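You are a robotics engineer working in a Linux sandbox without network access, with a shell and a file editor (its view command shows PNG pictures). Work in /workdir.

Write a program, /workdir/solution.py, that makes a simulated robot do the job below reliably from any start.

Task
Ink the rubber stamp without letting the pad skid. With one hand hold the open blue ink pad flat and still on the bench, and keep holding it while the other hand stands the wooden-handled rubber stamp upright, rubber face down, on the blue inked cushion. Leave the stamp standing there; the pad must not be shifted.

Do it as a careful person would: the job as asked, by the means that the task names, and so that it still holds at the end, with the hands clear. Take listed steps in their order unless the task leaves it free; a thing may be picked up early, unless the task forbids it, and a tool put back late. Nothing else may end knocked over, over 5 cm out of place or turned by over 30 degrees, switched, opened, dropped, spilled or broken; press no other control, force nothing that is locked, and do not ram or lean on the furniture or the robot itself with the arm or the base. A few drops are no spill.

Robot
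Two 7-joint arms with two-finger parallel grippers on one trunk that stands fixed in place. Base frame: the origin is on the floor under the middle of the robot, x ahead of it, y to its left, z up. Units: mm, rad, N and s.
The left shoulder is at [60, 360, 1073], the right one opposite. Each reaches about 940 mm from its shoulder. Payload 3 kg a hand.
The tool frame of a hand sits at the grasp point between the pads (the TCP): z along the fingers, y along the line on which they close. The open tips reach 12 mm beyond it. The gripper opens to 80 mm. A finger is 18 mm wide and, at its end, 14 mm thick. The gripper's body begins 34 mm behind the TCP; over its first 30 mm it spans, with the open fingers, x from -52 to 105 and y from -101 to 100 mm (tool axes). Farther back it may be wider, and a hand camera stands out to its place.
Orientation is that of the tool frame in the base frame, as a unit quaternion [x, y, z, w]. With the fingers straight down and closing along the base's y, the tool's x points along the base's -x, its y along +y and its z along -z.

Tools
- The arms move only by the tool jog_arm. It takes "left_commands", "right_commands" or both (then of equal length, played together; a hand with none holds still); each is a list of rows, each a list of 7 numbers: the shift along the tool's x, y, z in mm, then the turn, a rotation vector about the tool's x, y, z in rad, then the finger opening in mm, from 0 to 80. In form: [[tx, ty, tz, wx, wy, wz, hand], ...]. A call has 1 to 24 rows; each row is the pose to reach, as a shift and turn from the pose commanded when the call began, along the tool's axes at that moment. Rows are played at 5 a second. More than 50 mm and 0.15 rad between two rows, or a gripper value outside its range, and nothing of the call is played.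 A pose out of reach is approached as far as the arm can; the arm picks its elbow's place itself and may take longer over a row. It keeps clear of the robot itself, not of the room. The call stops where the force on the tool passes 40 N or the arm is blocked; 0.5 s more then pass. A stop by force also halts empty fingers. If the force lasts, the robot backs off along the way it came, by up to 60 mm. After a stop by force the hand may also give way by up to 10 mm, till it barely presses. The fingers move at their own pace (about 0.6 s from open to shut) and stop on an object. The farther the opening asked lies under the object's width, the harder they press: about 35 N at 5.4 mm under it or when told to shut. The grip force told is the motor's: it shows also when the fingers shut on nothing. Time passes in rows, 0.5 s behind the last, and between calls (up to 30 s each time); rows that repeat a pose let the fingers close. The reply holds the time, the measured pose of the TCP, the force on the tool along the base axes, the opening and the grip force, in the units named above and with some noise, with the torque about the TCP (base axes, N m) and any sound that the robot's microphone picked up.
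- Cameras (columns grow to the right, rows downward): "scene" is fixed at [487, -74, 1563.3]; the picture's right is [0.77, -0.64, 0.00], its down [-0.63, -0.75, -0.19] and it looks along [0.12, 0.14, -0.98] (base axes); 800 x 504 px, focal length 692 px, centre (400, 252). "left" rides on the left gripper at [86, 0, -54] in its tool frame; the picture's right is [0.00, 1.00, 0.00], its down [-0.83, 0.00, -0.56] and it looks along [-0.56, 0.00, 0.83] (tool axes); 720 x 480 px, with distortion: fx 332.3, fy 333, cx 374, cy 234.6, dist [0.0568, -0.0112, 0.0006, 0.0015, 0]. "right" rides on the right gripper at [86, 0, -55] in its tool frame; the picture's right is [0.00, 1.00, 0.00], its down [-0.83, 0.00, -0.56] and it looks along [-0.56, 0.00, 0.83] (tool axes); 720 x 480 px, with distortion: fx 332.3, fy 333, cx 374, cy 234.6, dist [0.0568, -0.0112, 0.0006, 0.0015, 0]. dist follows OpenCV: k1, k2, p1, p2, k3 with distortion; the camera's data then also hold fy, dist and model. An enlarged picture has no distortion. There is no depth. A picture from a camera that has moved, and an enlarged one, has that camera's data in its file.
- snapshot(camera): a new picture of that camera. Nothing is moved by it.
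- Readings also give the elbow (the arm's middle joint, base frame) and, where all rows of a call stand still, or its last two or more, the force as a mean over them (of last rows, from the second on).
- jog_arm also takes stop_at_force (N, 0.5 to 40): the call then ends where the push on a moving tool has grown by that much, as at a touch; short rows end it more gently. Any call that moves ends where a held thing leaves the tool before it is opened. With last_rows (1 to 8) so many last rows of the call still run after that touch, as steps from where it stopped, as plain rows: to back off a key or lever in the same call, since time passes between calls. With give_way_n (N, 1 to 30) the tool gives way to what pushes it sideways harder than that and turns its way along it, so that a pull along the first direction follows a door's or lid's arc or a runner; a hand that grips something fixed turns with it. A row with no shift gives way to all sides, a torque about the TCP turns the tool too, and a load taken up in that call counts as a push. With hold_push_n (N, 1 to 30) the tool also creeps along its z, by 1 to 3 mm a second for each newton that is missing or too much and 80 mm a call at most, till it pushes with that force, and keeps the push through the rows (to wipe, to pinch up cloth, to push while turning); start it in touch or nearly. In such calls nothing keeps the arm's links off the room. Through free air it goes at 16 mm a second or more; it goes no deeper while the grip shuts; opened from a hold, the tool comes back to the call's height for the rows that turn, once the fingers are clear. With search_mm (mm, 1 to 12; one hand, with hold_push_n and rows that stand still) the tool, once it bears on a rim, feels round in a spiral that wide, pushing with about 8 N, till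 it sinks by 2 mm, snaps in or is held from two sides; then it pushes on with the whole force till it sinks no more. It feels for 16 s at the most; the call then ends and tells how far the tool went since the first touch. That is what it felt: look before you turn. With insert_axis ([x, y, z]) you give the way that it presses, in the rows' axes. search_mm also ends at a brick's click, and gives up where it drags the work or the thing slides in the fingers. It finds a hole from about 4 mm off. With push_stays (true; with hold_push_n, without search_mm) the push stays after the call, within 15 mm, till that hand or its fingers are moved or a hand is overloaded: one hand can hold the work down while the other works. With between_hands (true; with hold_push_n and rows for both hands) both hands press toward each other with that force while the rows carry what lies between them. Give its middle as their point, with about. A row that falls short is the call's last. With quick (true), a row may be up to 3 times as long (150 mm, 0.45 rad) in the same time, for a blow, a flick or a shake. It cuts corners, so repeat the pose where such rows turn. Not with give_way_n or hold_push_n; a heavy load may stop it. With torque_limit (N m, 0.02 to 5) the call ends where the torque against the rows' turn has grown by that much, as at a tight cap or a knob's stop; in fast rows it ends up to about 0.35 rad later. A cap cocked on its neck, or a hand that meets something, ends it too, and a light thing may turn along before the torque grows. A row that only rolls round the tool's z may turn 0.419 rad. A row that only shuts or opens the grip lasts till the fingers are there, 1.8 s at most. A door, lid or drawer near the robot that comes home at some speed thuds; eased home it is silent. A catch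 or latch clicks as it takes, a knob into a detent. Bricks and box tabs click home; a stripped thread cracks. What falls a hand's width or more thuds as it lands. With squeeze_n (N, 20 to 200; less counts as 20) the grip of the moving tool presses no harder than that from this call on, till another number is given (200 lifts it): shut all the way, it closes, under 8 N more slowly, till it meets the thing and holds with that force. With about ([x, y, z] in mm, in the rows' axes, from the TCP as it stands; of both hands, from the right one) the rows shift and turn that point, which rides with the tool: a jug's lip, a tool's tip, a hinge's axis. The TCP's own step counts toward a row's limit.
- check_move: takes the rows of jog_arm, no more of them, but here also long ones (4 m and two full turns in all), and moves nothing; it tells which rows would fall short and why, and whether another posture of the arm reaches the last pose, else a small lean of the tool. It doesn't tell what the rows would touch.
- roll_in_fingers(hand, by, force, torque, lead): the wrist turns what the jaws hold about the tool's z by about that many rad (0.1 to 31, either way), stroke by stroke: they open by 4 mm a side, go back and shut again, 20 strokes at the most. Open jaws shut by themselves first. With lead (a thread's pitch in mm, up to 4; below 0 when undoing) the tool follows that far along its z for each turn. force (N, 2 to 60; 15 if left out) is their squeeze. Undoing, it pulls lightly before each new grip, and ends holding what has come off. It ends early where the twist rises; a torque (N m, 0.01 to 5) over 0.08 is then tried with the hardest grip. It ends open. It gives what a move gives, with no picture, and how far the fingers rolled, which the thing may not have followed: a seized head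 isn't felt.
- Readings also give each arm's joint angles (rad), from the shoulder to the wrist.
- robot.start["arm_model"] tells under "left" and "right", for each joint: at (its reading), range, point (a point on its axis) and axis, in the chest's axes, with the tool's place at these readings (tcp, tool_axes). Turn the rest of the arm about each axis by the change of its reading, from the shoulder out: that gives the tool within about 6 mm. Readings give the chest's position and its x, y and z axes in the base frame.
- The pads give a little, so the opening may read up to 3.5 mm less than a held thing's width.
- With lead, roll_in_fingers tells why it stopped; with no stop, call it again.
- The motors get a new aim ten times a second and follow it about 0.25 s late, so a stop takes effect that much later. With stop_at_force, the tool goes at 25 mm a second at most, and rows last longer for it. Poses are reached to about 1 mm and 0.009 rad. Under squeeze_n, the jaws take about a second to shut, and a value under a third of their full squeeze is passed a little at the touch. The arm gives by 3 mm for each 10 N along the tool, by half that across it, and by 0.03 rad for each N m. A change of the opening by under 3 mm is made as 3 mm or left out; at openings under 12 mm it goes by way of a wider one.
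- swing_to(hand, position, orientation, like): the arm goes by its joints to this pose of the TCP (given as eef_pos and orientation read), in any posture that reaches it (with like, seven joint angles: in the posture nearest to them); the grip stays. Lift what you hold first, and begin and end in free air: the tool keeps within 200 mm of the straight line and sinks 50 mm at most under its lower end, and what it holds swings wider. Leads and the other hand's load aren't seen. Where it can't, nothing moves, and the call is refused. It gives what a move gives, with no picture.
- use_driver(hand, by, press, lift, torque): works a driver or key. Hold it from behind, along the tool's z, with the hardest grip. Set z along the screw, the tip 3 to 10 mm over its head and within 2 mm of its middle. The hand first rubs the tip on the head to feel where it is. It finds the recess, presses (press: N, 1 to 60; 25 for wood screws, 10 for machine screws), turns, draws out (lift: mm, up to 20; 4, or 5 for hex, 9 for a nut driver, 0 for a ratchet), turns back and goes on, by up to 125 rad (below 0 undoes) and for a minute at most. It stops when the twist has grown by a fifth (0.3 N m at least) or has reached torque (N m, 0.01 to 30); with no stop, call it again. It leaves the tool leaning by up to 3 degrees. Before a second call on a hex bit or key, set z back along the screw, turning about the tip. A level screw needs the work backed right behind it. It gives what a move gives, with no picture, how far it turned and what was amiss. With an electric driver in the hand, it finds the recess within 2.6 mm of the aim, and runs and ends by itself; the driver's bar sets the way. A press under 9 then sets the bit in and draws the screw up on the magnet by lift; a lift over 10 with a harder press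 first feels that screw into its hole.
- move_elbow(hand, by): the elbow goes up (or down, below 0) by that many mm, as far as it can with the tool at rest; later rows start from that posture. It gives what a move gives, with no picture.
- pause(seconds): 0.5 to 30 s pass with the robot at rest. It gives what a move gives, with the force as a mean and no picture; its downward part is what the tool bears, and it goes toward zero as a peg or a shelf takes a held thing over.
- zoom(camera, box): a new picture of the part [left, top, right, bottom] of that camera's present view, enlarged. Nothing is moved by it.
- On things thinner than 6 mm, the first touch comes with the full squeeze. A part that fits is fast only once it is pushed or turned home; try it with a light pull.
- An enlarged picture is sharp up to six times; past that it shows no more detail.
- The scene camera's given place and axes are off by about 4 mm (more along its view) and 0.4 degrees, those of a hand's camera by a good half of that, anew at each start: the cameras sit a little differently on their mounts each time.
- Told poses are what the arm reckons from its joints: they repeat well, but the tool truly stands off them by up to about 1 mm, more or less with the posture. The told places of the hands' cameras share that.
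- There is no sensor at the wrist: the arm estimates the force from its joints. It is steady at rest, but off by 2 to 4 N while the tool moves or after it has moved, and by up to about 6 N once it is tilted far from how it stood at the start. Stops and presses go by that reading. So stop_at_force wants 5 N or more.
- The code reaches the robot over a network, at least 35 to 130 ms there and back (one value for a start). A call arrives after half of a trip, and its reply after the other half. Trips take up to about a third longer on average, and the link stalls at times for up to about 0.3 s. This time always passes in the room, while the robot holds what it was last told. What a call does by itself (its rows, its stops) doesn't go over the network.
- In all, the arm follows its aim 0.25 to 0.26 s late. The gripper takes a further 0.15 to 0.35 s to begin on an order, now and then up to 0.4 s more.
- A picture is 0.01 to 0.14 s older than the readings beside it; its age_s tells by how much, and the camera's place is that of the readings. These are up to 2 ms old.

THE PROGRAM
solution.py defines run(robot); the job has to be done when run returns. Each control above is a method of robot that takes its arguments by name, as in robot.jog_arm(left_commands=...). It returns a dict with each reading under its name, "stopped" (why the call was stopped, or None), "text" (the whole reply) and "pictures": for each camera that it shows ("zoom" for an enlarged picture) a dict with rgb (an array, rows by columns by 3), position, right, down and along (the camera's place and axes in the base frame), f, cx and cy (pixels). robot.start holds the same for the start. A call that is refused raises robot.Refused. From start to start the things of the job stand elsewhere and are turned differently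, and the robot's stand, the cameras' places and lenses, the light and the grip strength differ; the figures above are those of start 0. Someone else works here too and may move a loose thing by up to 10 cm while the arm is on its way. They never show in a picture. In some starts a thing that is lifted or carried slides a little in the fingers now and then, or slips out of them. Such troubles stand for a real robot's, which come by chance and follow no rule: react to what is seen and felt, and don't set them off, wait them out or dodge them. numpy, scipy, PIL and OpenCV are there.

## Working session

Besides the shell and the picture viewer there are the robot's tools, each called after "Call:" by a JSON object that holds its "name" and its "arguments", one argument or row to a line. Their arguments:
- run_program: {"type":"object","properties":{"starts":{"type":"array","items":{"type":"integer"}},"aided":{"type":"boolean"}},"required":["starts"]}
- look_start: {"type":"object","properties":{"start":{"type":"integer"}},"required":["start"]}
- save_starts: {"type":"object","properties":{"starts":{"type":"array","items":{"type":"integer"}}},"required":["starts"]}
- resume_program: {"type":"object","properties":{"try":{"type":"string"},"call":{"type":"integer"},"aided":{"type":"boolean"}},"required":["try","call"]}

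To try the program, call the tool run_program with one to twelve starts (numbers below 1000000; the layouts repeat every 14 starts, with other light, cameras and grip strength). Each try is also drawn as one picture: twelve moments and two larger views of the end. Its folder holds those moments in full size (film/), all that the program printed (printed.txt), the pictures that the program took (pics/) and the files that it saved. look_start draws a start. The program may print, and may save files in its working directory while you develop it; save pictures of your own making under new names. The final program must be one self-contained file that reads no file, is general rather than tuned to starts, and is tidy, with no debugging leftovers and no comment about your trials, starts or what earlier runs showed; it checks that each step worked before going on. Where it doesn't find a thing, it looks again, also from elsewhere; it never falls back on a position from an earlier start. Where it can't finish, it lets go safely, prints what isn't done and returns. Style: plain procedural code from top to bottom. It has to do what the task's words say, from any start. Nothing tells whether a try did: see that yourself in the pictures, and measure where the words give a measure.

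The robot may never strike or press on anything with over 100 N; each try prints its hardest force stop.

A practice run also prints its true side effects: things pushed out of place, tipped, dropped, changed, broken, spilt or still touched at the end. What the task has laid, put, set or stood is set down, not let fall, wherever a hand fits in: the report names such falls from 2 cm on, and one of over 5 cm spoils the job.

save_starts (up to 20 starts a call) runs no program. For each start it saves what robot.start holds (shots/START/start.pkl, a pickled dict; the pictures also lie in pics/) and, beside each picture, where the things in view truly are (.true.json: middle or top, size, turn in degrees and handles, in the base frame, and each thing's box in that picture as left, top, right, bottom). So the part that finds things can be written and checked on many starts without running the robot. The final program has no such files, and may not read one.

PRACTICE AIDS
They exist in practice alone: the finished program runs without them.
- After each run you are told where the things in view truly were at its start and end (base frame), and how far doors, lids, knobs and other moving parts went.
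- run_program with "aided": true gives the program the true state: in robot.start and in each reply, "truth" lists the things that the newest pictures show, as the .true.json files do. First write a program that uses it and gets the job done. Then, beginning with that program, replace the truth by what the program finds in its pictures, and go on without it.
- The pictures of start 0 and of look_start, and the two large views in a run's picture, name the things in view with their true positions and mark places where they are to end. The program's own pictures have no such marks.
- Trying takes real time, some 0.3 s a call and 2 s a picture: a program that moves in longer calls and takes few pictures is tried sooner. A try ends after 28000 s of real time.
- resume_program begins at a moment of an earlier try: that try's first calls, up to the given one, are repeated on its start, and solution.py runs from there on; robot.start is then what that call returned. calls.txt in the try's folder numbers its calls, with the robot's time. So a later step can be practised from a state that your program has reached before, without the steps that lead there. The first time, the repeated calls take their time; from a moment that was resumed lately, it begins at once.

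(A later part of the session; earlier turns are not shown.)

Call:
{"name": "run_program", "arguments": {
  "starts": [250,251,252,253,254,255,256,257,258,259,260,261]
}}

```text
start 250: the program ran to its end; ended at 83 s after 35 calls; force stops 0; side effects: none; picture: runs/061_start250/film.png
truly, at the start (base frame, mm): ink pad middle [792.0, -76.0, 728.0], turned 86.0 degrees; rubber stamp middle [619.0, 197.0, 759.0], turned 3.0 degrees; ink pad top [828.0, -78.0, 734.0], turned 86.0 degrees; marker pen middle [750.0, -260.0, 729.0], turned 0.0 degrees; based vacuum jug middle [633.0, -498.0, 841.0], turned 78.0 degrees; jug lid middle [629.0, -519.0, 729.0], turned to 0.0 degrees (shut 0.0, open 70.0)
truly, at the end (base frame, mm): ink pad middle [793.0, -76.0, 728.0], turned 86.0 degrees; rubber stamp middle [828.0, -89.0, 773.0], turned 87.0 degrees; ink pad top [829.0, -78.0, 734.0], turned 86.0 degrees; jug base middle [628.0, -522.0, 960.0], turned 78.0 degrees; based vacuum jug middle [633.0, -498.0, 841.0], turned 78.0 degrees; jug lid middle [629.0, -519.0, 729.0], turned to 0.0 degrees (shut 0.0, open 70.0); socket wrench middle [638.0, -688.0, 756.0], turned -136.0 degrees
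truly, parts that move: jug lid turns from 0 (shut) to 70 (open) degrees: 0 at the start, 0 to 0 on the way, 0 at the end
Done: the stamp stands on the cushion.

start 251: the program ran to its end; ended at 85 s after 40 calls; force stops 0; side effects: none; picture: runs/061_start251/film.png
truly, at the start (base frame, mm): ink pad middle [714.0, -38.0, 728.0], turned 34.0 degrees; rubber stamp middle [725.0, 104.0, 759.0], turned 11.0 degrees; ink pad top [735.0, -68.0, 734.0], turned 34.0 degrees; marker pen middle [850.0, -260.0, 729.0], turned 0.0 degrees; based vacuum jug middle [733.0, -498.0, 841.0], turned 78.0 degrees; jug lid middle [729.0, -519.0, 729.0], turned to 0.0 degrees (shut 0.0, open 70.0)
truly, at the end (base frame, mm): ink pad middle [715.0, -39.0, 728.0], turned 35.0 degrees; rubber stamp middle [733.0, -70.0, 773.0], turned 28.0 degrees; ink pad top [735.0, -69.0, 734.0], turned 35.0 degrees; jug base middle [728.0, -522.0, 960.0], turned 78.0 degrees; based vacuum jug middle [733.0, -498.0, 841.0], turned 78.0 degrees; jug lid middle [729.0, -519.0, 729.0], turned to 0.0 degrees (shut 0.0, open 70.0)
truly, parts that move: jug lid turns from 0 (shut) to 70 (open) degrees: 0 at the start, 0 to 0 on the way, 0 at the end
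Done: the stamp stands on the cushion.

start 252: the program ran to its end; ended at 207 s after 80 calls; force stops 0; side effects: none; picture: runs/061_start252/film.png
truly, at the start (base frame, mm): ink pad middle [605.0, 35.0, 728.0], turned 11.0 degrees; rubber stamp middle [762.0, 11.0, 759.0], turned 49.0 degrees; ink pad top [612.0, -1.0, 734.0], turned 11.0 degrees; marker pen middle [750.0, -260.0, 729.0], turned 0.0 degrees; based vacuum jug middle [633.0, -498.0, 841.0], turned 78.0 degrees; jug lid middle [629.0, -519.0, 729.0], turned to 0.0 degrees (shut 0.0, open 70.0)
truly, at the end (base frame, mm): ink pad middle [605.0, 34.0, 728.0], turned 12.0 degrees; rubber stamp middle [611.0, -2.0, 773.0], turned -168.0 degrees; ink pad top [613.0, -1.0, 734.0], turned 12.0 degrees; jug base middle [628.0, -522.0, 960.0], turned 78.0 degrees; based vacuum jug middle [633.0, -498.0, 841.0], turned 78.0 degrees; jug lid middle [629.0, -519.0, 729.0], turned to 0.0 degrees (shut 0.0, open 70.0); socket wrench middle [638.0, -688.0, 756.0], turned -136.0 degrees
truly, parts that move: jug lid turns from 0 (shut) to 70 (open) degrees: 0 at the start, 0 to 0 on the way, 0 at the end
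Setback: the stamp isn't between the fingers
Setback: the stamp isn't between the fingers
Done: the stamp stands on the cushion.

start 253: the program ran to its end; ended at 73 s after 36 calls; force stops 0; side effects: none; picture: runs/061_start253/film.png
truly, at the start (base frame, mm): ink pad middle [715.0, 26.0, 728.0], turned 88.0 degrees; rubber stamp middle [726.0, 158.0, 759.0], turned 64.0 degrees; ink pad top [751.0, 25.0, 734.0], turned 88.0 degrees; marker pen middle [850.0, -260.0, 729.0], turned 0.0 degrees; based vacuum jug middle [733.0, -498.0, 841.0], turned 78.0 degrees; jug lid middle [729.0, -519.0, 729.0], turned to 0.0 degrees (shut 0.0, open 70.0)
truly, at the end (base frame, mm): ink pad middle [716.0, 26.0, 728.0], turned 88.0 degrees; rubber stamp middle [753.0, 34.0, 773.0], turned 89.0 degrees; ink pad top [752.0, 25.0, 734.0], turned 88.0 degrees; jug base middle [728.0, -522.0, 960.0], turned 78.0 degrees; based vacuum jug middle [733.0, -498.0, 841.0], turned 78.0 degrees; jug lid middle [729.0, -519.0, 729.0], turned to 0.0 degrees (shut 0.0, open 70.0)
truly, parts that move: jug lid turns from 0 (shut) to 70 (open) degrees: 0 at the start, 0 to 0 on the way, 0 at the end
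Done: the stamp stands on the cushion.

start 254: the program ran to its end; ended at 76 s after 37 calls; force stops 0; side effects: none; picture: runs/061_start254/film.png
truly, at the start (base frame, mm): ink pad middle [790.0, -49.0, 728.0], turned -89.0 degrees; rubber stamp middle [706.0, 73.0, 759.0], turned -74.0 degrees; ink pad top [754.0, -49.0, 734.0], turned -89.0 degrees; marker pen middle [800.0, -310.0, 729.0], turned 0.0 degrees; baseless vacuum jug middle [992.0, 542.0, 841.0], turned 30.0 degrees
truly, at the end (base frame, mm): ink pad middle [790.0, -49.0, 728.0], turned -90.0 degrees; rubber stamp middle [754.0, -42.0, 773.0], turned -88.0 degrees; ink pad top [754.0, -50.0, 734.0], turned -90.0 degrees; jug base middle [678.0, -572.0, 960.0], turned 78.0 degrees; based vacuum jug middle [683.0, -548.0, 841.0], turned 78.0 degrees; jug lid middle [679.0, -569.0, 729.0], turned to 0.0 degrees (shut 0.0, open 70.0)
truly, parts that move: jug lid turns from 0 (shut) to 70 (open) degrees: 0 at the start, 0 to 0 on the way, 0 at the end
Done: the stamp stands on the cushion.

start 255: the program ran to its end; ended at 76 s after 36 calls; force stops 0; side effects: none; picture: runs/061_start255/film.png
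truly, at the start (base frame, mm): ink pad middle [709.0, -118.0, 728.0], turned -64.0 degrees; rubber stamp middle [678.0, 46.0, 759.0], turned -131.0 degrees; ink pad top [676.0, -134.0, 734.0], turned -64.0 degrees; based vacuum jug middle [683.0, -548.0, 841.0], turned 78.0 degrees; jug lid middle [679.0, -569.0, 729.0], turned to 0.0 degrees (shut 0.0, open 70.0); marker pen middle [800.0, -310.0, 729.0], turned 0.0 degrees; socket wrench middle [688.0, -738.0, 756.0], turned -136.0 degrees
truly, at the end (base frame, mm): ink pad middle [710.0, -118.0, 728.0], turned -64.0 degrees; rubber stamp middle [676.0, -134.0, 773.0], turned -65.0 degrees; ink pad top [678.0, -134.0, 734.0], turned -64.0 degrees; jug base middle [678.0, -572.0, 960.0], turned 78.0 degrees; based vacuum jug middle [683.0, -548.0, 841.0], turned 78.0 degrees; jug lid middle [679.0, -569.0, 729.0], turned to 0.0 degrees (shut 0.0, open 70.0)
truly, parts that move: jug lid turns from 0 (shut) to 70 (open) degrees: 0 at the start, 0 to 0 on the way, 0 at the end
Done: the stamp stands on the cushion.

start 256: the program ran to its end; ended at 76 s after 36 calls; force stops 0; side effects: none; picture: runs/061_start256/film.png
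truly, at the start (base frame, mm): ink pad middle [710.0, -72.0, 728.0], turned -23.0 degrees; rubber stamp middle [647.0, 147.0, 759.0], turned 170.0 degrees; ink pad top [696.0, -105.0, 734.0], turned -23.0 degrees; marker pen middle [750.0, -260.0, 729.0], turned 0.0 degrees; based vacuum jug middle [633.0, -498.0, 841.0], turned 78.0 degrees; jug lid middle [629.0, -519.0, 729.0], turned to 0.0 degrees (shut 0.0, open 70.0)
truly, at the end (base frame, mm): ink pad middle [711.0, -73.0, 728.0], turned -23.0 degrees; rubber stamp middle [700.0, -104.0, 773.0], turned 156.0 degrees; ink pad top [697.0, -106.0, 734.0], turned -23.0 degrees; jug base middle [628.0, -522.0, 960.0], turned 78.0 degrees; based vacuum jug middle [633.0, -498.0, 841.0], turned 78.0 degrees; jug lid middle [629.0, -519.0, 729.0], turned to 0.0 degrees (shut 0.0, open 70.0); socket wrench middle [638.0, -688.0, 756.0], turned -136.0 degrees
truly, parts that move: jug lid turns from 0 (shut) to 70 (open) degrees: 0 at the start, 0 to 0 on the way, 0 at the end
Done: the stamp stands on the cushion.

start 257: the program ran to its end; ended at 74 s after 39 calls; force stops 0; side effects: none; picture: runs/061_start257/film.png
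truly, at the start (base frame, mm): ink pad middle [770.0, -71.0, 728.0], turned 113.0 degrees; rubber stamp middle [760.0, 218.0, 759.0], turned 158.0 degrees; ink pad top [803.0, -57.0, 734.0], turned 113.0 degrees; marker pen middle [800.0, -310.0, 729.0], turned 0.0 degrees; based vacuum jug middle [683.0, -548.0, 841.0], turned 78.0 degrees; jug lid middle [679.0, -569.0, 729.0], turned to 0.0 degrees (shut 0.0, open 70.0)
truly, at the end (base frame, mm): ink pad middle [772.0, -71.0, 728.0], turned 114.0 degrees; rubber stamp middle [802.0, -47.0, 773.0], turned 114.0 degrees; ink pad top [805.0, -57.0, 734.0], turned 114.0 degrees; jug base middle [678.0, -572.0, 960.0], turned 78.0 degrees; based vacuum jug middle [683.0, -548.0, 841.0], turned 78.0 degrees; jug lid middle [679.0, -569.0, 729.0], turned to 0.0 degrees (shut 0.0, open 70.0)
truly, parts that move: jug lid turns from 0 (shut) to 70 (open) degrees: 0 at the start, 0 to 0 on the way, 0 at the end
Done: the stamp stands on the cushion.

start 258: the program ran to its end; ended at 155 s after 70 calls; force stops 0; side effects: none; picture: runs/061_start258/film.png
truly, at the start (base frame, mm): ink pad middle [680.0, -55.0, 728.0], turned 85.0 degrees; rubber stamp middle [832.0, 172.0, 759.0], turned 108.0 degrees; ink pad top [716.0, -58.0, 734.0], turned 85.0 degrees; jug base middle [678.0, -472.0, 960.0], turned 78.0 degrees; based vacuum jug middle [683.0, -448.0, 841.0], turned 78.0 degrees; marker pen middle [800.0, -210.0, 729.0], turned 0.0 degrees; jug lid middle [679.0, -469.0, 729.0], turned to 0.0 degrees (shut 0.0, open 70.0)
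truly, at the end (base frame, mm): ink pad middle [713.0, -116.0, 728.0], turned 82.0 degrees; rubber stamp middle [749.0, -123.0, 773.0], turned 82.0 degrees; ink pad top [749.0, -121.0, 734.0], turned 82.0 degrees; jug base middle [678.0, -472.0, 960.0], turned 78.0 degrees; based vacuum jug middle [683.0, -448.0, 841.0], turned 78.0 degrees; jug lid middle [679.0, -469.0, 729.0], turned to 0.0 degrees (shut 0.0, open 70.0); socket wrench middle [688.0, -638.0, 756.0], turned -136.0 degrees
truly, parts that move: jug lid turns from 0 (shut) to 70 (open) degrees: 0 at the start, 0 to 0 on the way, 0 at the end
Setback: the pad isn't where it was
Done: the stamp stands on the cushion.

start 259: the program ran to its end; ended at 71 s after 35 calls; force stops 0; side effects: none; picture: runs/061_start259/film.png
truly, at the start (base frame, mm): ink pad middle [735.0, 54.0, 728.0], turned -137.0 degrees; rubber stamp middle [665.0, 294.0, 759.0], turned -148.0 degrees; ink pad top [710.0, 80.0, 734.0], turned -137.0 degrees; marker pen middle [800.0, -260.0, 729.0], turned 0.0 degrees; based vacuum jug middle [683.0, -498.0, 841.0], turned 78.0 degrees; jug lid middle [679.0, -519.0, 729.0], turned to 0.0 degrees (shut 0.0, open 70.0)
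truly, at the end (base frame, mm): ink pad middle [736.0, 54.0, 728.0], turned -137.0 degrees; rubber stamp middle [712.0, 78.0, 773.0], turned -139.0 degrees; ink pad top [711.0, 80.0, 734.0], turned -137.0 degrees; jug base middle [678.0, -522.0, 960.0], turned 78.0 degrees; based vacuum jug middle [683.0, -498.0, 841.0], turned 78.0 degrees; jug lid middle [679.0, -519.0, 729.0], turned to 0.0 degrees (shut 0.0, open 70.0)
truly, parts that move: jug lid turns from 0 (shut) to 70 (open) degrees: 0 at the start, 0 to 0 on the way, 0 at the end
Done: the stamp stands on the cushion.

start 260: the program ran to its end; ended at 79 s after 41 calls; force stops 0; side effects: none; picture: runs/061_start260/film.png
truly, at the start (base frame, mm): ink pad middle [837.0, -14.0, 728.0], turned 21.0 degrees; rubber stamp middle [748.0, 164.0, 759.0], turned 130.0 degrees; ink pad top [850.0, -48.0, 734.0], turned 21.0 degrees; marker pen middle [850.0, -260.0, 729.0], turned 0.0 degrees; based vacuum jug middle [733.0, -498.0, 841.0], turned 78.0 degrees; jug lid middle [729.0, -519.0, 729.0], turned to 0.0 degrees (shut 0.0, open 70.0)
truly, at the end (base frame, mm): ink pad middle [838.0, -15.0, 728.0], turned 21.0 degrees; rubber stamp middle [849.0, -49.0, 773.0], turned -176.0 degrees; ink pad top [851.0, -49.0, 734.0], turned 21.0 degrees; jug base middle [728.0, -522.0, 960.0], turned 78.0 degrees; based vacuum jug middle [733.0, -498.0, 841.0], turned 78.0 degrees; jug lid middle [729.0, -519.0, 729.0], turned to 0.0 degrees (shut 0.0, open 70.0)
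truly, parts that move: jug lid turns from 0 (shut) to 70 (open) degrees: 0 at the start, 0 to 0 on the way, 0 at the end
Done: the stamp stands on the cushion.

start 261: the program ran to its end; ended at 70 s after 38 calls; force stops 0; side effects: none; picture: runs/061_start261/film.png
truly, at the start (base frame, mm): ink pad middle [729.0, -18.0, 728.0], turned 107.0 degrees; rubber stamp middle [681.0, 209.0, 759.0], turned 120.0 degrees; ink pad top [764.0, -7.0, 734.0], turned 107.0 degrees; marker pen middle [800.0, -260.0, 729.0], turned 0.0 degrees; based vacuum jug middle [683.0, -498.0, 841.0], turned 78.0 degrees; jug lid middle [679.0, -519.0, 729.0], turned to 0.0 degrees (shut 0.0, open 70.0)
truly, at the end (base frame, mm): ink pad middle [729.0, -18.0, 728.0], turned 107.0 degrees; rubber stamp middle [764.0, -7.0, 773.0], turned 108.0 degrees; ink pad top [764.0, -7.0, 734.0], turned 107.0 degrees; jug base middle [678.0, -522.0, 960.0], turned 78.0 degrees; based vacuum jug middle [683.0, -498.0, 841.0], turned 78.0 degrees; jug lid middle [679.0, -519.0, 729.0], turned to 0.0 degrees (shut 0.0, open 70.0)
truly, parts that move: jug lid turns from 0 (shut) to 70 (open) degrees: 0 at the start, 0 to 0 on the way, 0 at the end
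Done: the stamp stands on the cushion.
```

View /workdir/runs/061_start258/film.png

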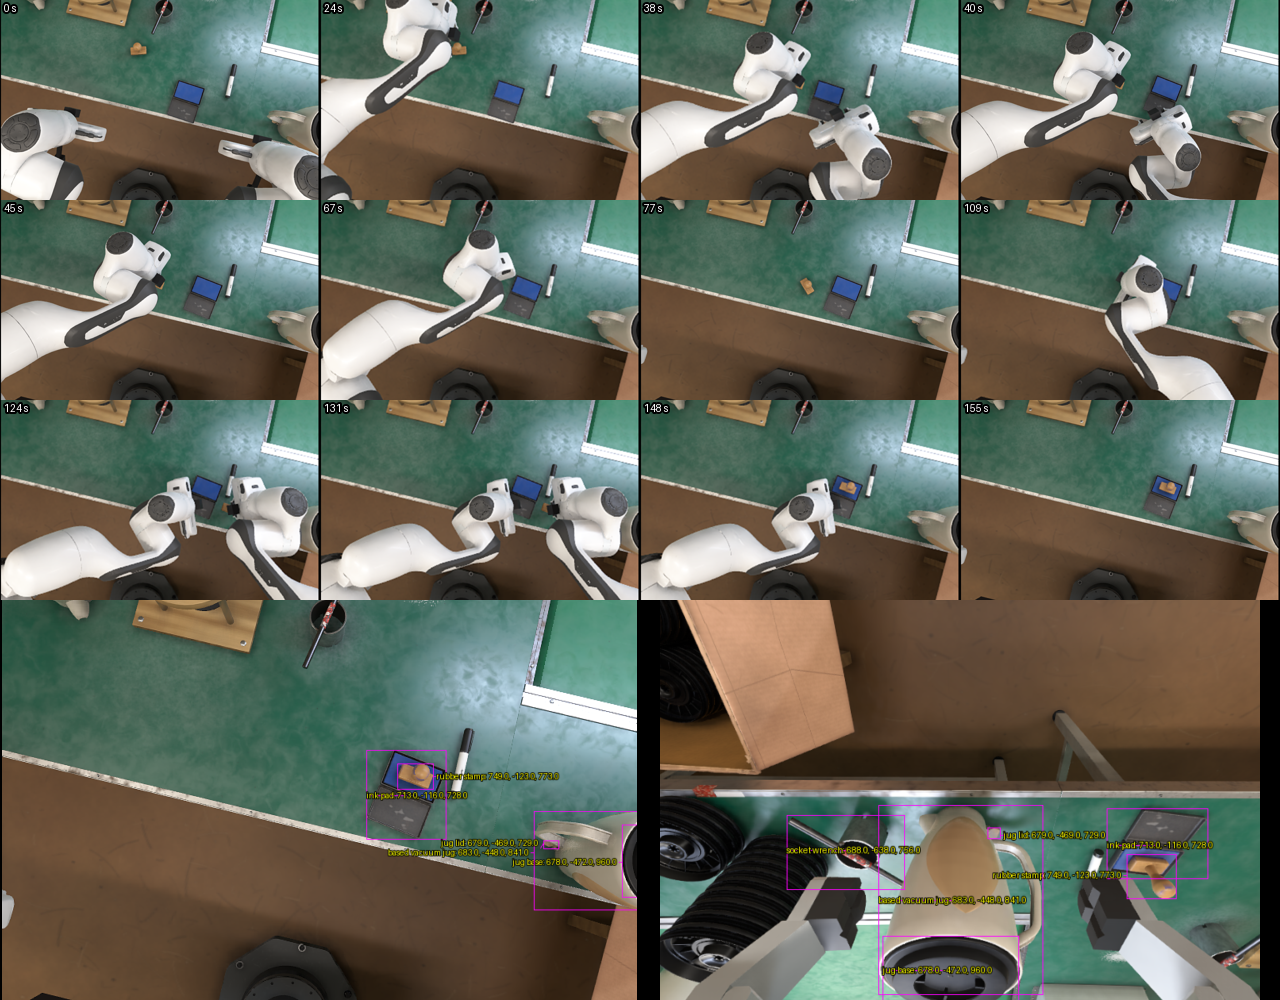

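View /workdir/runs/061_start252/film.png

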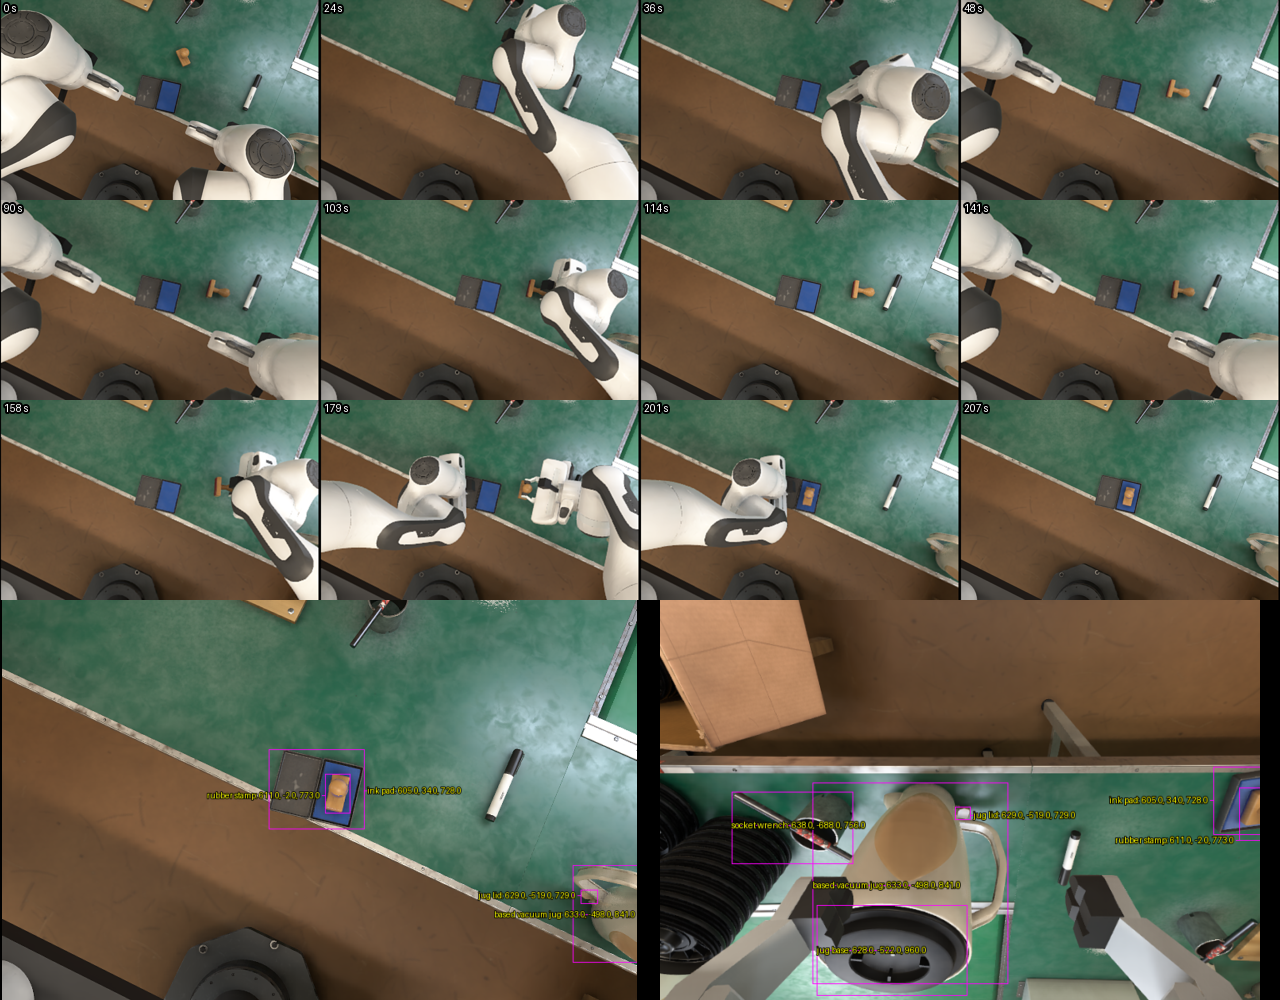

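Call:
{"name": "run_program", "arguments": {
  "starts": [262,263,264,265,266,267,268,269,270,271,272,273]
}}

```text
start 262: the program ran to its end; ended at 74 s after 36 calls; force stops 0; side effects: none; picture: runs/062_start262/film.png
truly, at the start (base frame, mm): ink pad middle [731.0, 178.0, 728.0], turned -93.0 degrees; rubber stamp middle [596.0, 242.0, 759.0], turned -70.0 degrees; ink pad top [695.0, 180.0, 734.0], turned -93.0 degrees; marker pen middle [750.0, -210.0, 729.0], turned 0.0 degrees; socket wrench middle [950.0, 110.0, 756.0], turned -10.0 degrees
truly, at the end (base frame, mm): ink pad middle [731.0, 179.0, 728.0], turned -93.0 degrees; rubber stamp middle [696.0, 190.0, 773.0], turned -92.0 degrees; ink pad top [695.0, 181.0, 734.0], turned -93.0 degrees; jug base middle [628.0, -472.0, 960.0], turned 78.0 degrees; based vacuum jug middle [633.0, -448.0, 841.0], turned 78.0 degrees; jug lid middle [629.0, -469.0, 729.0], turned to 0.0 degrees (shut 0.0, open 70.0); socket wrench middle [638.0, -638.0, 756.0], turned -136.0 degrees
truly, parts that move: jug lid turns from 0 (shut) to 70 (open) degrees: 0 at the start, 0 to 0 on the way, 0 at the end
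Done: the stamp stands on the cushion.

start 263: the program ran to its end; ended at 66 s after 36 calls; force stops 0; side effects: none; picture: runs/062_start263/film.png
truly, at the start (base frame, mm): ink pad middle [646.0, -117.0, 728.0], turned 104.0 degrees; rubber stamp middle [739.0, 348.0, 759.0], turned -138.0 degrees; ink pad top [681.0, -109.0, 734.0], turned 104.0 degrees; marker pen middle [750.0, -260.0, 729.0], turned 0.0 degrees; based vacuum jug middle [633.0, -498.0, 841.0], turned 78.0 degrees; jug lid middle [629.0, -519.0, 729.0], turned to 0.0 degrees (shut 0.0, open 70.0)
truly, at the end (base frame, mm): ink pad middle [647.0, -116.0, 728.0], turned 104.0 degrees; rubber stamp middle [683.0, -108.0, 773.0], turned 104.0 degrees; ink pad top [682.0, -108.0, 734.0], turned 104.0 degrees; jug base middle [628.0, -522.0, 960.0], turned 78.0 degrees; based vacuum jug middle [633.0, -498.0, 841.0], turned 78.0 degrees; jug lid middle [629.0, -519.0, 729.0], turned to 0.0 degrees (shut 0.0, open 70.0); socket wrench middle [638.0, -688.0, 756.0], turned -136.0 degrees
truly, parts that move: jug lid turns from 0 (shut) to 70 (open) degrees: 0 at the start, 0 to 0 on the way, 0 at the end
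Done: the stamp stands on the cushion.

start 264: the program ran to its end; ended at 1091 s after 432 calls; force stops 0; side effects: stamp tipped; stamp on the floor; stamp was dropped, not set down; picture: runs/062_start264/film.png
truly, at the start (base frame, mm): ink pad middle [792.0, -76.0, 728.0], turned 86.0 degrees; rubber stamp middle [619.0, 197.0, 759.0], turned 3.0 degrees; ink pad top [828.0, -78.0, 734.0], turned 86.0 degrees; jug base middle [628.0, -522.0, 960.0], turned 78.0 degrees; marker pen middle [750.0, -260.0, 729.0], turned 0.0 degrees; based vacuum jug middle [633.0, -498.0, 841.0], turned 78.0 degrees; jug lid middle [629.0, -519.0, 729.0], turned to 0.0 degrees (shut 0.0, open 70.0)
truly, at the end (base frame, mm): ink pad middle [792.0, -76.0, 728.0], turned 86.0 degrees; rubber stamp middle [399.0, -218.0, 22.0], turned -140.0 degrees; ink pad top [828.0, -78.0, 734.0], turned 86.0 degrees; jug base middle [628.0, -522.0, 960.0], turned 78.0 degrees; based vacuum jug middle [633.0, -498.0, 841.0], turned 78.0 degrees; jug lid middle [629.0, -519.0, 729.0], turned to 0.0 degrees (shut 0.0, open 70.0); socket wrench middle [638.0, -688.0, 756.0], turned -136.0 degrees
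truly, parts that move: jug lid turns from 0 (shut) to 70 (open) degrees: 0 at the start, 0 to 0 on the way, 0 at the end
Setback: the stamp isn't between the fingers
Setback: the stamp isn't where it was
Setback: the stamp isn't between the fingers
Setback: the stamp isn't between the fingers
Setback: the pad or the stamp isn't to be seen
Setback: the pad or the stamp isn't to be seen
Setback: the pad or the stamp isn't to be seen
Setback: the pad or the stamp isn't to be seen
Setback: the pad or the stamp isn't to be seen
Setback: the pad or the stamp isn't to be seen
Setback: the pad or the stamp isn't to be seen
Setback: the pad or the stamp isn't to be seen
Setback: the pad or the stamp isn't to be seen
Setback: the pad or the stamp isn't to be seen
Setback: the pad or the stamp isn't to be seen
Setback: the pad or the stamp isn't to be seen
Setback: the pad or the stamp isn't to be seen
Setback: the pad or the stamp isn't to be seen
Setback: the pad or the stamp isn't to be seen
Setback: the pad or the stamp isn't to be seen
Setback: the pad or the stamp isn't to be seen
Setback: the pad or the stamp isn't to be seen
Setback: the pad or the stamp isn't to be seen
Not done: the stamp has not been stood on the cushion of the held pad.

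start 265: the program ran to its end; ended at 75 s after 42 calls; force stops 0; side effects: none; picture: runs/062_start265/film.png
truly, at the start (base frame, mm): ink pad middle [714.0, -38.0, 728.0], turned 34.0 degrees; rubber stamp middle [725.0, 104.0, 759.0], turned 11.0 degrees; ink pad top [735.0, -68.0, 734.0], turned 34.0 degrees; based vacuum jug middle [733.0, -498.0, 841.0], turned 78.0 degrees; marker pen middle [850.0, -260.0, 729.0], turned 0.0 degrees; jug lid middle [729.0, -519.0, 729.0], turned to 0.0 degrees (shut 0.0, open 70.0)
truly, at the end (base frame, mm): ink pad middle [715.0, -39.0, 728.0], turned 35.0 degrees; rubber stamp middle [737.0, -67.0, 773.0], turned 32.0 degrees; ink pad top [735.0, -68.0, 734.0], turned 35.0 degrees; jug base middle [728.0, -522.0, 960.0], turned 78.0 degrees; based vacuum jug middle [733.0, -498.0, 841.0], turned 78.0 degrees; jug lid middle [729.0, -519.0, 729.0], turned to 0.0 degrees (shut 0.0, open 70.0)
truly, parts that move: jug lid turns from 0 (shut) to 70 (open) degrees: 0 at the start, 0 to 0 on the way, 0 at the end
Done: the stamp stands on the cushion.

start 266: the program ran to its end; ended at 67 s after 35 calls; force stops 0; side effects: none; picture: runs/062_start266/film.png
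truly, at the start (base frame, mm): ink pad middle [605.0, 35.0, 728.0], turned 11.0 degrees; rubber stamp middle [762.0, 11.0, 759.0], turned 49.0 degrees; ink pad top [612.0, -1.0, 734.0], turned 11.0 degrees; marker pen middle [750.0, -260.0, 729.0], turned 0.0 degrees; based vacuum jug middle [633.0, -498.0, 841.0], turned 78.0 degrees; jug lid middle [629.0, -519.0, 729.0], turned to 0.0 degrees (shut 0.0, open 70.0)
truly, at the end (base frame, mm): ink pad middle [605.0, 35.0, 728.0], turned 12.0 degrees; rubber stamp middle [613.0, -1.0, 773.0], turned 12.0 degrees; ink pad top [613.0, 0.0, 734.0], turned 12.0 degrees; jug base middle [628.0, -522.0, 960.0], turned 78.0 degrees; based vacuum jug middle [633.0, -498.0, 841.0], turned 78.0 degrees; jug lid middle [629.0, -519.0, 729.0], turned to 0.0 degrees (shut 0.0, open 70.0); socket wrench middle [638.0, -688.0, 756.0], turned -136.0 degrees
truly, parts that move: jug lid turns from 0 (shut) to 70 (open) degrees: 0 at the start, 0 to 0 on the way, 0 at the end
Done: the stamp stands on the cushion.

start 267: the program ran to its end; ended at 94 s after 54 calls; force stops 0; side effects: none; picture: runs/062_start267/film.png
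truly, at the start (base frame, mm): ink pad middle [715.0, 26.0, 728.0], turned 88.0 degrees; rubber stamp middle [726.0, 158.0, 759.0], turned 64.0 degrees; ink pad top [751.0, 25.0, 734.0], turned 88.0 degrees; marker pen middle [850.0, -260.0, 729.0], turned 0.0 degrees
truly, at the end (base frame, mm): ink pad middle [735.0, -37.0, 728.0], turned 90.0 degrees; rubber stamp middle [770.0, -27.0, 773.0], turned 105.0 degrees; ink pad top [771.0, -37.0, 734.0], turned 90.0 degrees; jug base middle [728.0, -522.0, 960.0], turned 78.0 degrees; based vacuum jug middle [733.0, -498.0, 841.0], turned 78.0 degrees; jug lid middle [729.0, -519.0, 729.0], turned to 0.0 degrees (shut 0.0, open 70.0)
truly, parts that move: jug lid turns from 0 (shut) to 70 (open) degrees: 0 at the start, 0 to 0 on the way, 0 at the end
Setback: the pad isn't where it was
Done: the stamp stands on the cushion.

start 268: the program ran to its end; ended at 69 s after 37 calls; force stops 0; side effects: none; picture: runs/062_start268/film.png
truly, at the start (base frame, mm): ink pad middle [790.0, -49.0, 728.0], turned -89.0 degrees; rubber stamp middle [706.0, 73.0, 759.0], turned -74.0 degrees; ink pad top [754.0, -50.0, 734.0], turned -89.0 degrees; marker pen middle [800.0, -310.0, 729.0], turned 0.0 degrees; based vacuum jug middle [683.0, -548.0, 841.0], turned 78.0 degrees; jug lid middle [679.0, -569.0, 729.0], turned to 0.0 degrees (shut 0.0, open 70.0)
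truly, at the end (base frame, mm): ink pad middle [790.0, -49.0, 728.0], turned -89.0 degrees; rubber stamp middle [755.0, -42.0, 773.0], turned -89.0 degrees; ink pad top [754.0, -49.0, 734.0], turned -89.0 degrees; jug base middle [678.0, -572.0, 960.0], turned 78.0 degrees; based vacuum jug middle [683.0, -548.0, 841.0], turned 78.0 degrees; jug lid middle [679.0, -569.0, 729.0], turned to 0.0 degrees (shut 0.0, open 70.0)
truly, parts that move: jug lid turns from 0 (shut) to 70 (open) degrees: 0 at the start, 0 to 0 on the way, 0 at the end
Done: the stamp stands on the cushion.

start 269: the program ran to its end; ended at 79 s after 37 calls; force stops 0; side effects: none; picture: runs/062_start269/film.png
truly, at the start (base frame, mm): ink pad middle [709.0, -118.0, 728.0], turned -64.0 degrees; rubber stamp middle [678.0, 46.0, 759.0], turned -131.0 degrees; ink pad top [676.0, -134.0, 734.0], turned -64.0 degrees; based vacuum jug middle [683.0, -548.0, 841.0], turned 78.0 degrees; marker pen middle [800.0, -310.0, 729.0], turned 0.0 degrees; jug lid middle [679.0, -569.0, 729.0], turned to 0.0 degrees (shut 0.0, open 70.0)
truly, at the end (base frame, mm): ink pad middle [710.0, -118.0, 728.0], turned -64.0 degrees; rubber stamp middle [676.0, -127.0, 773.0], turned -65.0 degrees; ink pad top [678.0, -134.0, 734.0], turned -64.0 degrees; jug base middle [678.0, -572.0, 960.0], turned 78.0 degrees; based vacuum jug middle [683.0, -548.0, 841.0], turned 78.0 degrees; jug lid middle [679.0, -569.0, 729.0], turned to 0.0 degrees (shut 0.0, open 70.0)
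truly, parts that move: jug lid turns from 0 (shut) to 70 (open) degrees: 0 at the start, 0 to 0 on the way, 0 at the end
Done: the stamp stands on the cushion.

start 270: the program ran to its end; ended at 72 s after 37 calls; force stops 0; side effects: none; picture: runs/062_start270/film.png
truly, at the start (base frame, mm): ink pad middle [710.0, -72.0, 728.0], turned -23.0 degrees; rubber stamp middle [647.0, 147.0, 759.0], turned 170.0 degrees; ink pad top [696.0, -105.0, 734.0], turned -23.0 degrees; marker pen middle [750.0, -260.0, 729.0], turned 0.0 degrees; based vacuum jug middle [633.0, -498.0, 841.0], turned 78.0 degrees; jug lid middle [629.0, -519.0, 729.0], turned to 0.0 degrees (shut 0.0, open 70.0); socket wrench middle [950.0, 60.0, 756.0], turned -10.0 degrees
truly, at the end (base frame, mm): ink pad middle [711.0, -73.0, 728.0], turned -23.0 degrees; rubber stamp middle [695.0, -106.0, 773.0], turned 157.0 degrees; ink pad top [696.0, -106.0, 734.0], turned -23.0 degrees; jug base middle [628.0, -522.0, 960.0], turned 78.0 degrees; based vacuum jug middle [633.0, -498.0, 841.0], turned 78.0 degrees; jug lid middle [629.0, -519.0, 729.0], turned to 0.0 degrees (shut 0.0, open 70.0); socket wrench middle [638.0, -688.0, 756.0], turned -136.0 degrees
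truly, parts that move: jug lid turns from 0 (shut) to 70 (open) degrees: 0 at the start, 0 to 0 on the way, 0 at the end
Done: the stamp stands on the cushion.

start 271: the program ran to its end; ended at 103 s after 56 calls; force stops 0; side effects: none; picture: runs/062_start271/film.png
truly, at the start (base frame, mm): ink pad middle [770.0, -71.0, 728.0], turned 113.0 degrees; rubber stamp middle [760.0, 218.0, 759.0], turned 158.0 degrees; ink pad top [803.0, -57.0, 734.0], turned 113.0 degrees; marker pen middle [800.0, -310.0, 729.0], turned 0.0 degrees; based vacuum jug middle [683.0, -548.0, 841.0], turned 78.0 degrees; jug lid middle [679.0, -569.0, 729.0], turned to 0.0 degrees (shut 0.0, open 70.0)
truly, at the end (base frame, mm): ink pad middle [770.0, -71.0, 728.0], turned 113.0 degrees; rubber stamp middle [798.0, -48.0, 773.0], turned 112.0 degrees; ink pad top [803.0, -57.0, 734.0], turned 113.0 degrees; jug base middle [678.0, -572.0, 960.0], turned 78.0 degrees; based vacuum jug middle [683.0, -548.0, 841.0], turned 78.0 degrees; jug lid middle [679.0, -569.0, 729.0], turned to 0.0 degrees (shut 0.0, open 70.0)
truly, parts that move: jug lid turns from 0 (shut) to 70 (open) degrees: 0 at the start, 0 to 0 on the way, 0 at the end
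Setback: the stamp isn't between the fingers
Done: the stamp stands on the cushion.

start 272: the program ran to its end; ended at 64 s after 41 calls; force stops 0; side effects: none; picture: runs/062_start272/film.png
truly, at the start (base frame, mm): ink pad middle [680.0, -55.0, 728.0], turned 85.0 degrees; rubber stamp middle [832.0, 172.0, 759.0], turned 108.0 degrees; ink pad top [716.0, -58.0, 734.0], turned 85.0 degrees; jug base middle [678.0, -472.0, 960.0], turned 78.0 degrees; based vacuum jug middle [683.0, -448.0, 841.0], turned 78.0 degrees; jug lid middle [679.0, -469.0, 729.0], turned to 0.0 degrees (shut 0.0, open 70.0); marker pen middle [800.0, -210.0, 729.0], turned 0.0 degrees; socket wrench middle [688.0, -638.0, 756.0], turned -136.0 degrees
truly, at the end (base frame, mm): ink pad middle [681.0, -55.0, 728.0], turned 85.0 degrees; rubber stamp middle [719.0, -55.0, 773.0], turned 86.0 degrees; ink pad top [717.0, -58.0, 734.0], turned 85.0 degrees; jug base middle [678.0, -472.0, 960.0], turned 78.0 degrees; based vacuum jug middle [683.0, -448.0, 841.0], turned 78.0 degrees; jug lid middle [679.0, -469.0, 729.0], turned to 0.0 degrees (shut 0.0, open 70.0); socket wrench middle [688.0, -638.0, 756.0], turned -136.0 degrees
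truly, parts that move: jug lid turns from 0 (shut) to 70 (open) degrees: 0 at the start, 0 to 0 on the way, 0 at the end
Done: the stamp stands on the cushion.

start 273: the program ran to its end; ended at 73 s after 36 calls; force stops 0; side effects: none; picture: runs/062_start273/film.png
truly, at the start (base frame, mm): ink pad middle [735.0, 54.0, 728.0], turned -137.0 degrees; rubber stamp middle [665.0, 294.0, 759.0], turned -148.0 degrees; ink pad top [710.0, 80.0, 734.0], turned -137.0 degrees; marker pen middle [800.0, -260.0, 729.0], turned 0.0 degrees; based vacuum jug middle [683.0, -498.0, 841.0], turned 78.0 degrees
truly, at the end (base frame, mm): ink pad middle [735.0, 54.0, 728.0], turned -138.0 degrees; rubber stamp middle [713.0, 78.0, 773.0], turned -138.0 degrees; ink pad top [711.0, 80.0, 734.0], turned -138.0 degrees; jug base middle [678.0, -522.0, 960.0], turned 78.0 degrees; based vacuum jug middle [683.0, -498.0, 841.0], turned 78.0 degrees; jug lid middle [679.0, -519.0, 729.0], turned to 0.0 degrees (shut 0.0, open 70.0)
truly, parts that move: jug lid turns from 0 (shut) to 70 (open) degrees: 0 at the start, 0 to 0 on the way, 0 at the end
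Done: the stamp stands on the cushion.
```

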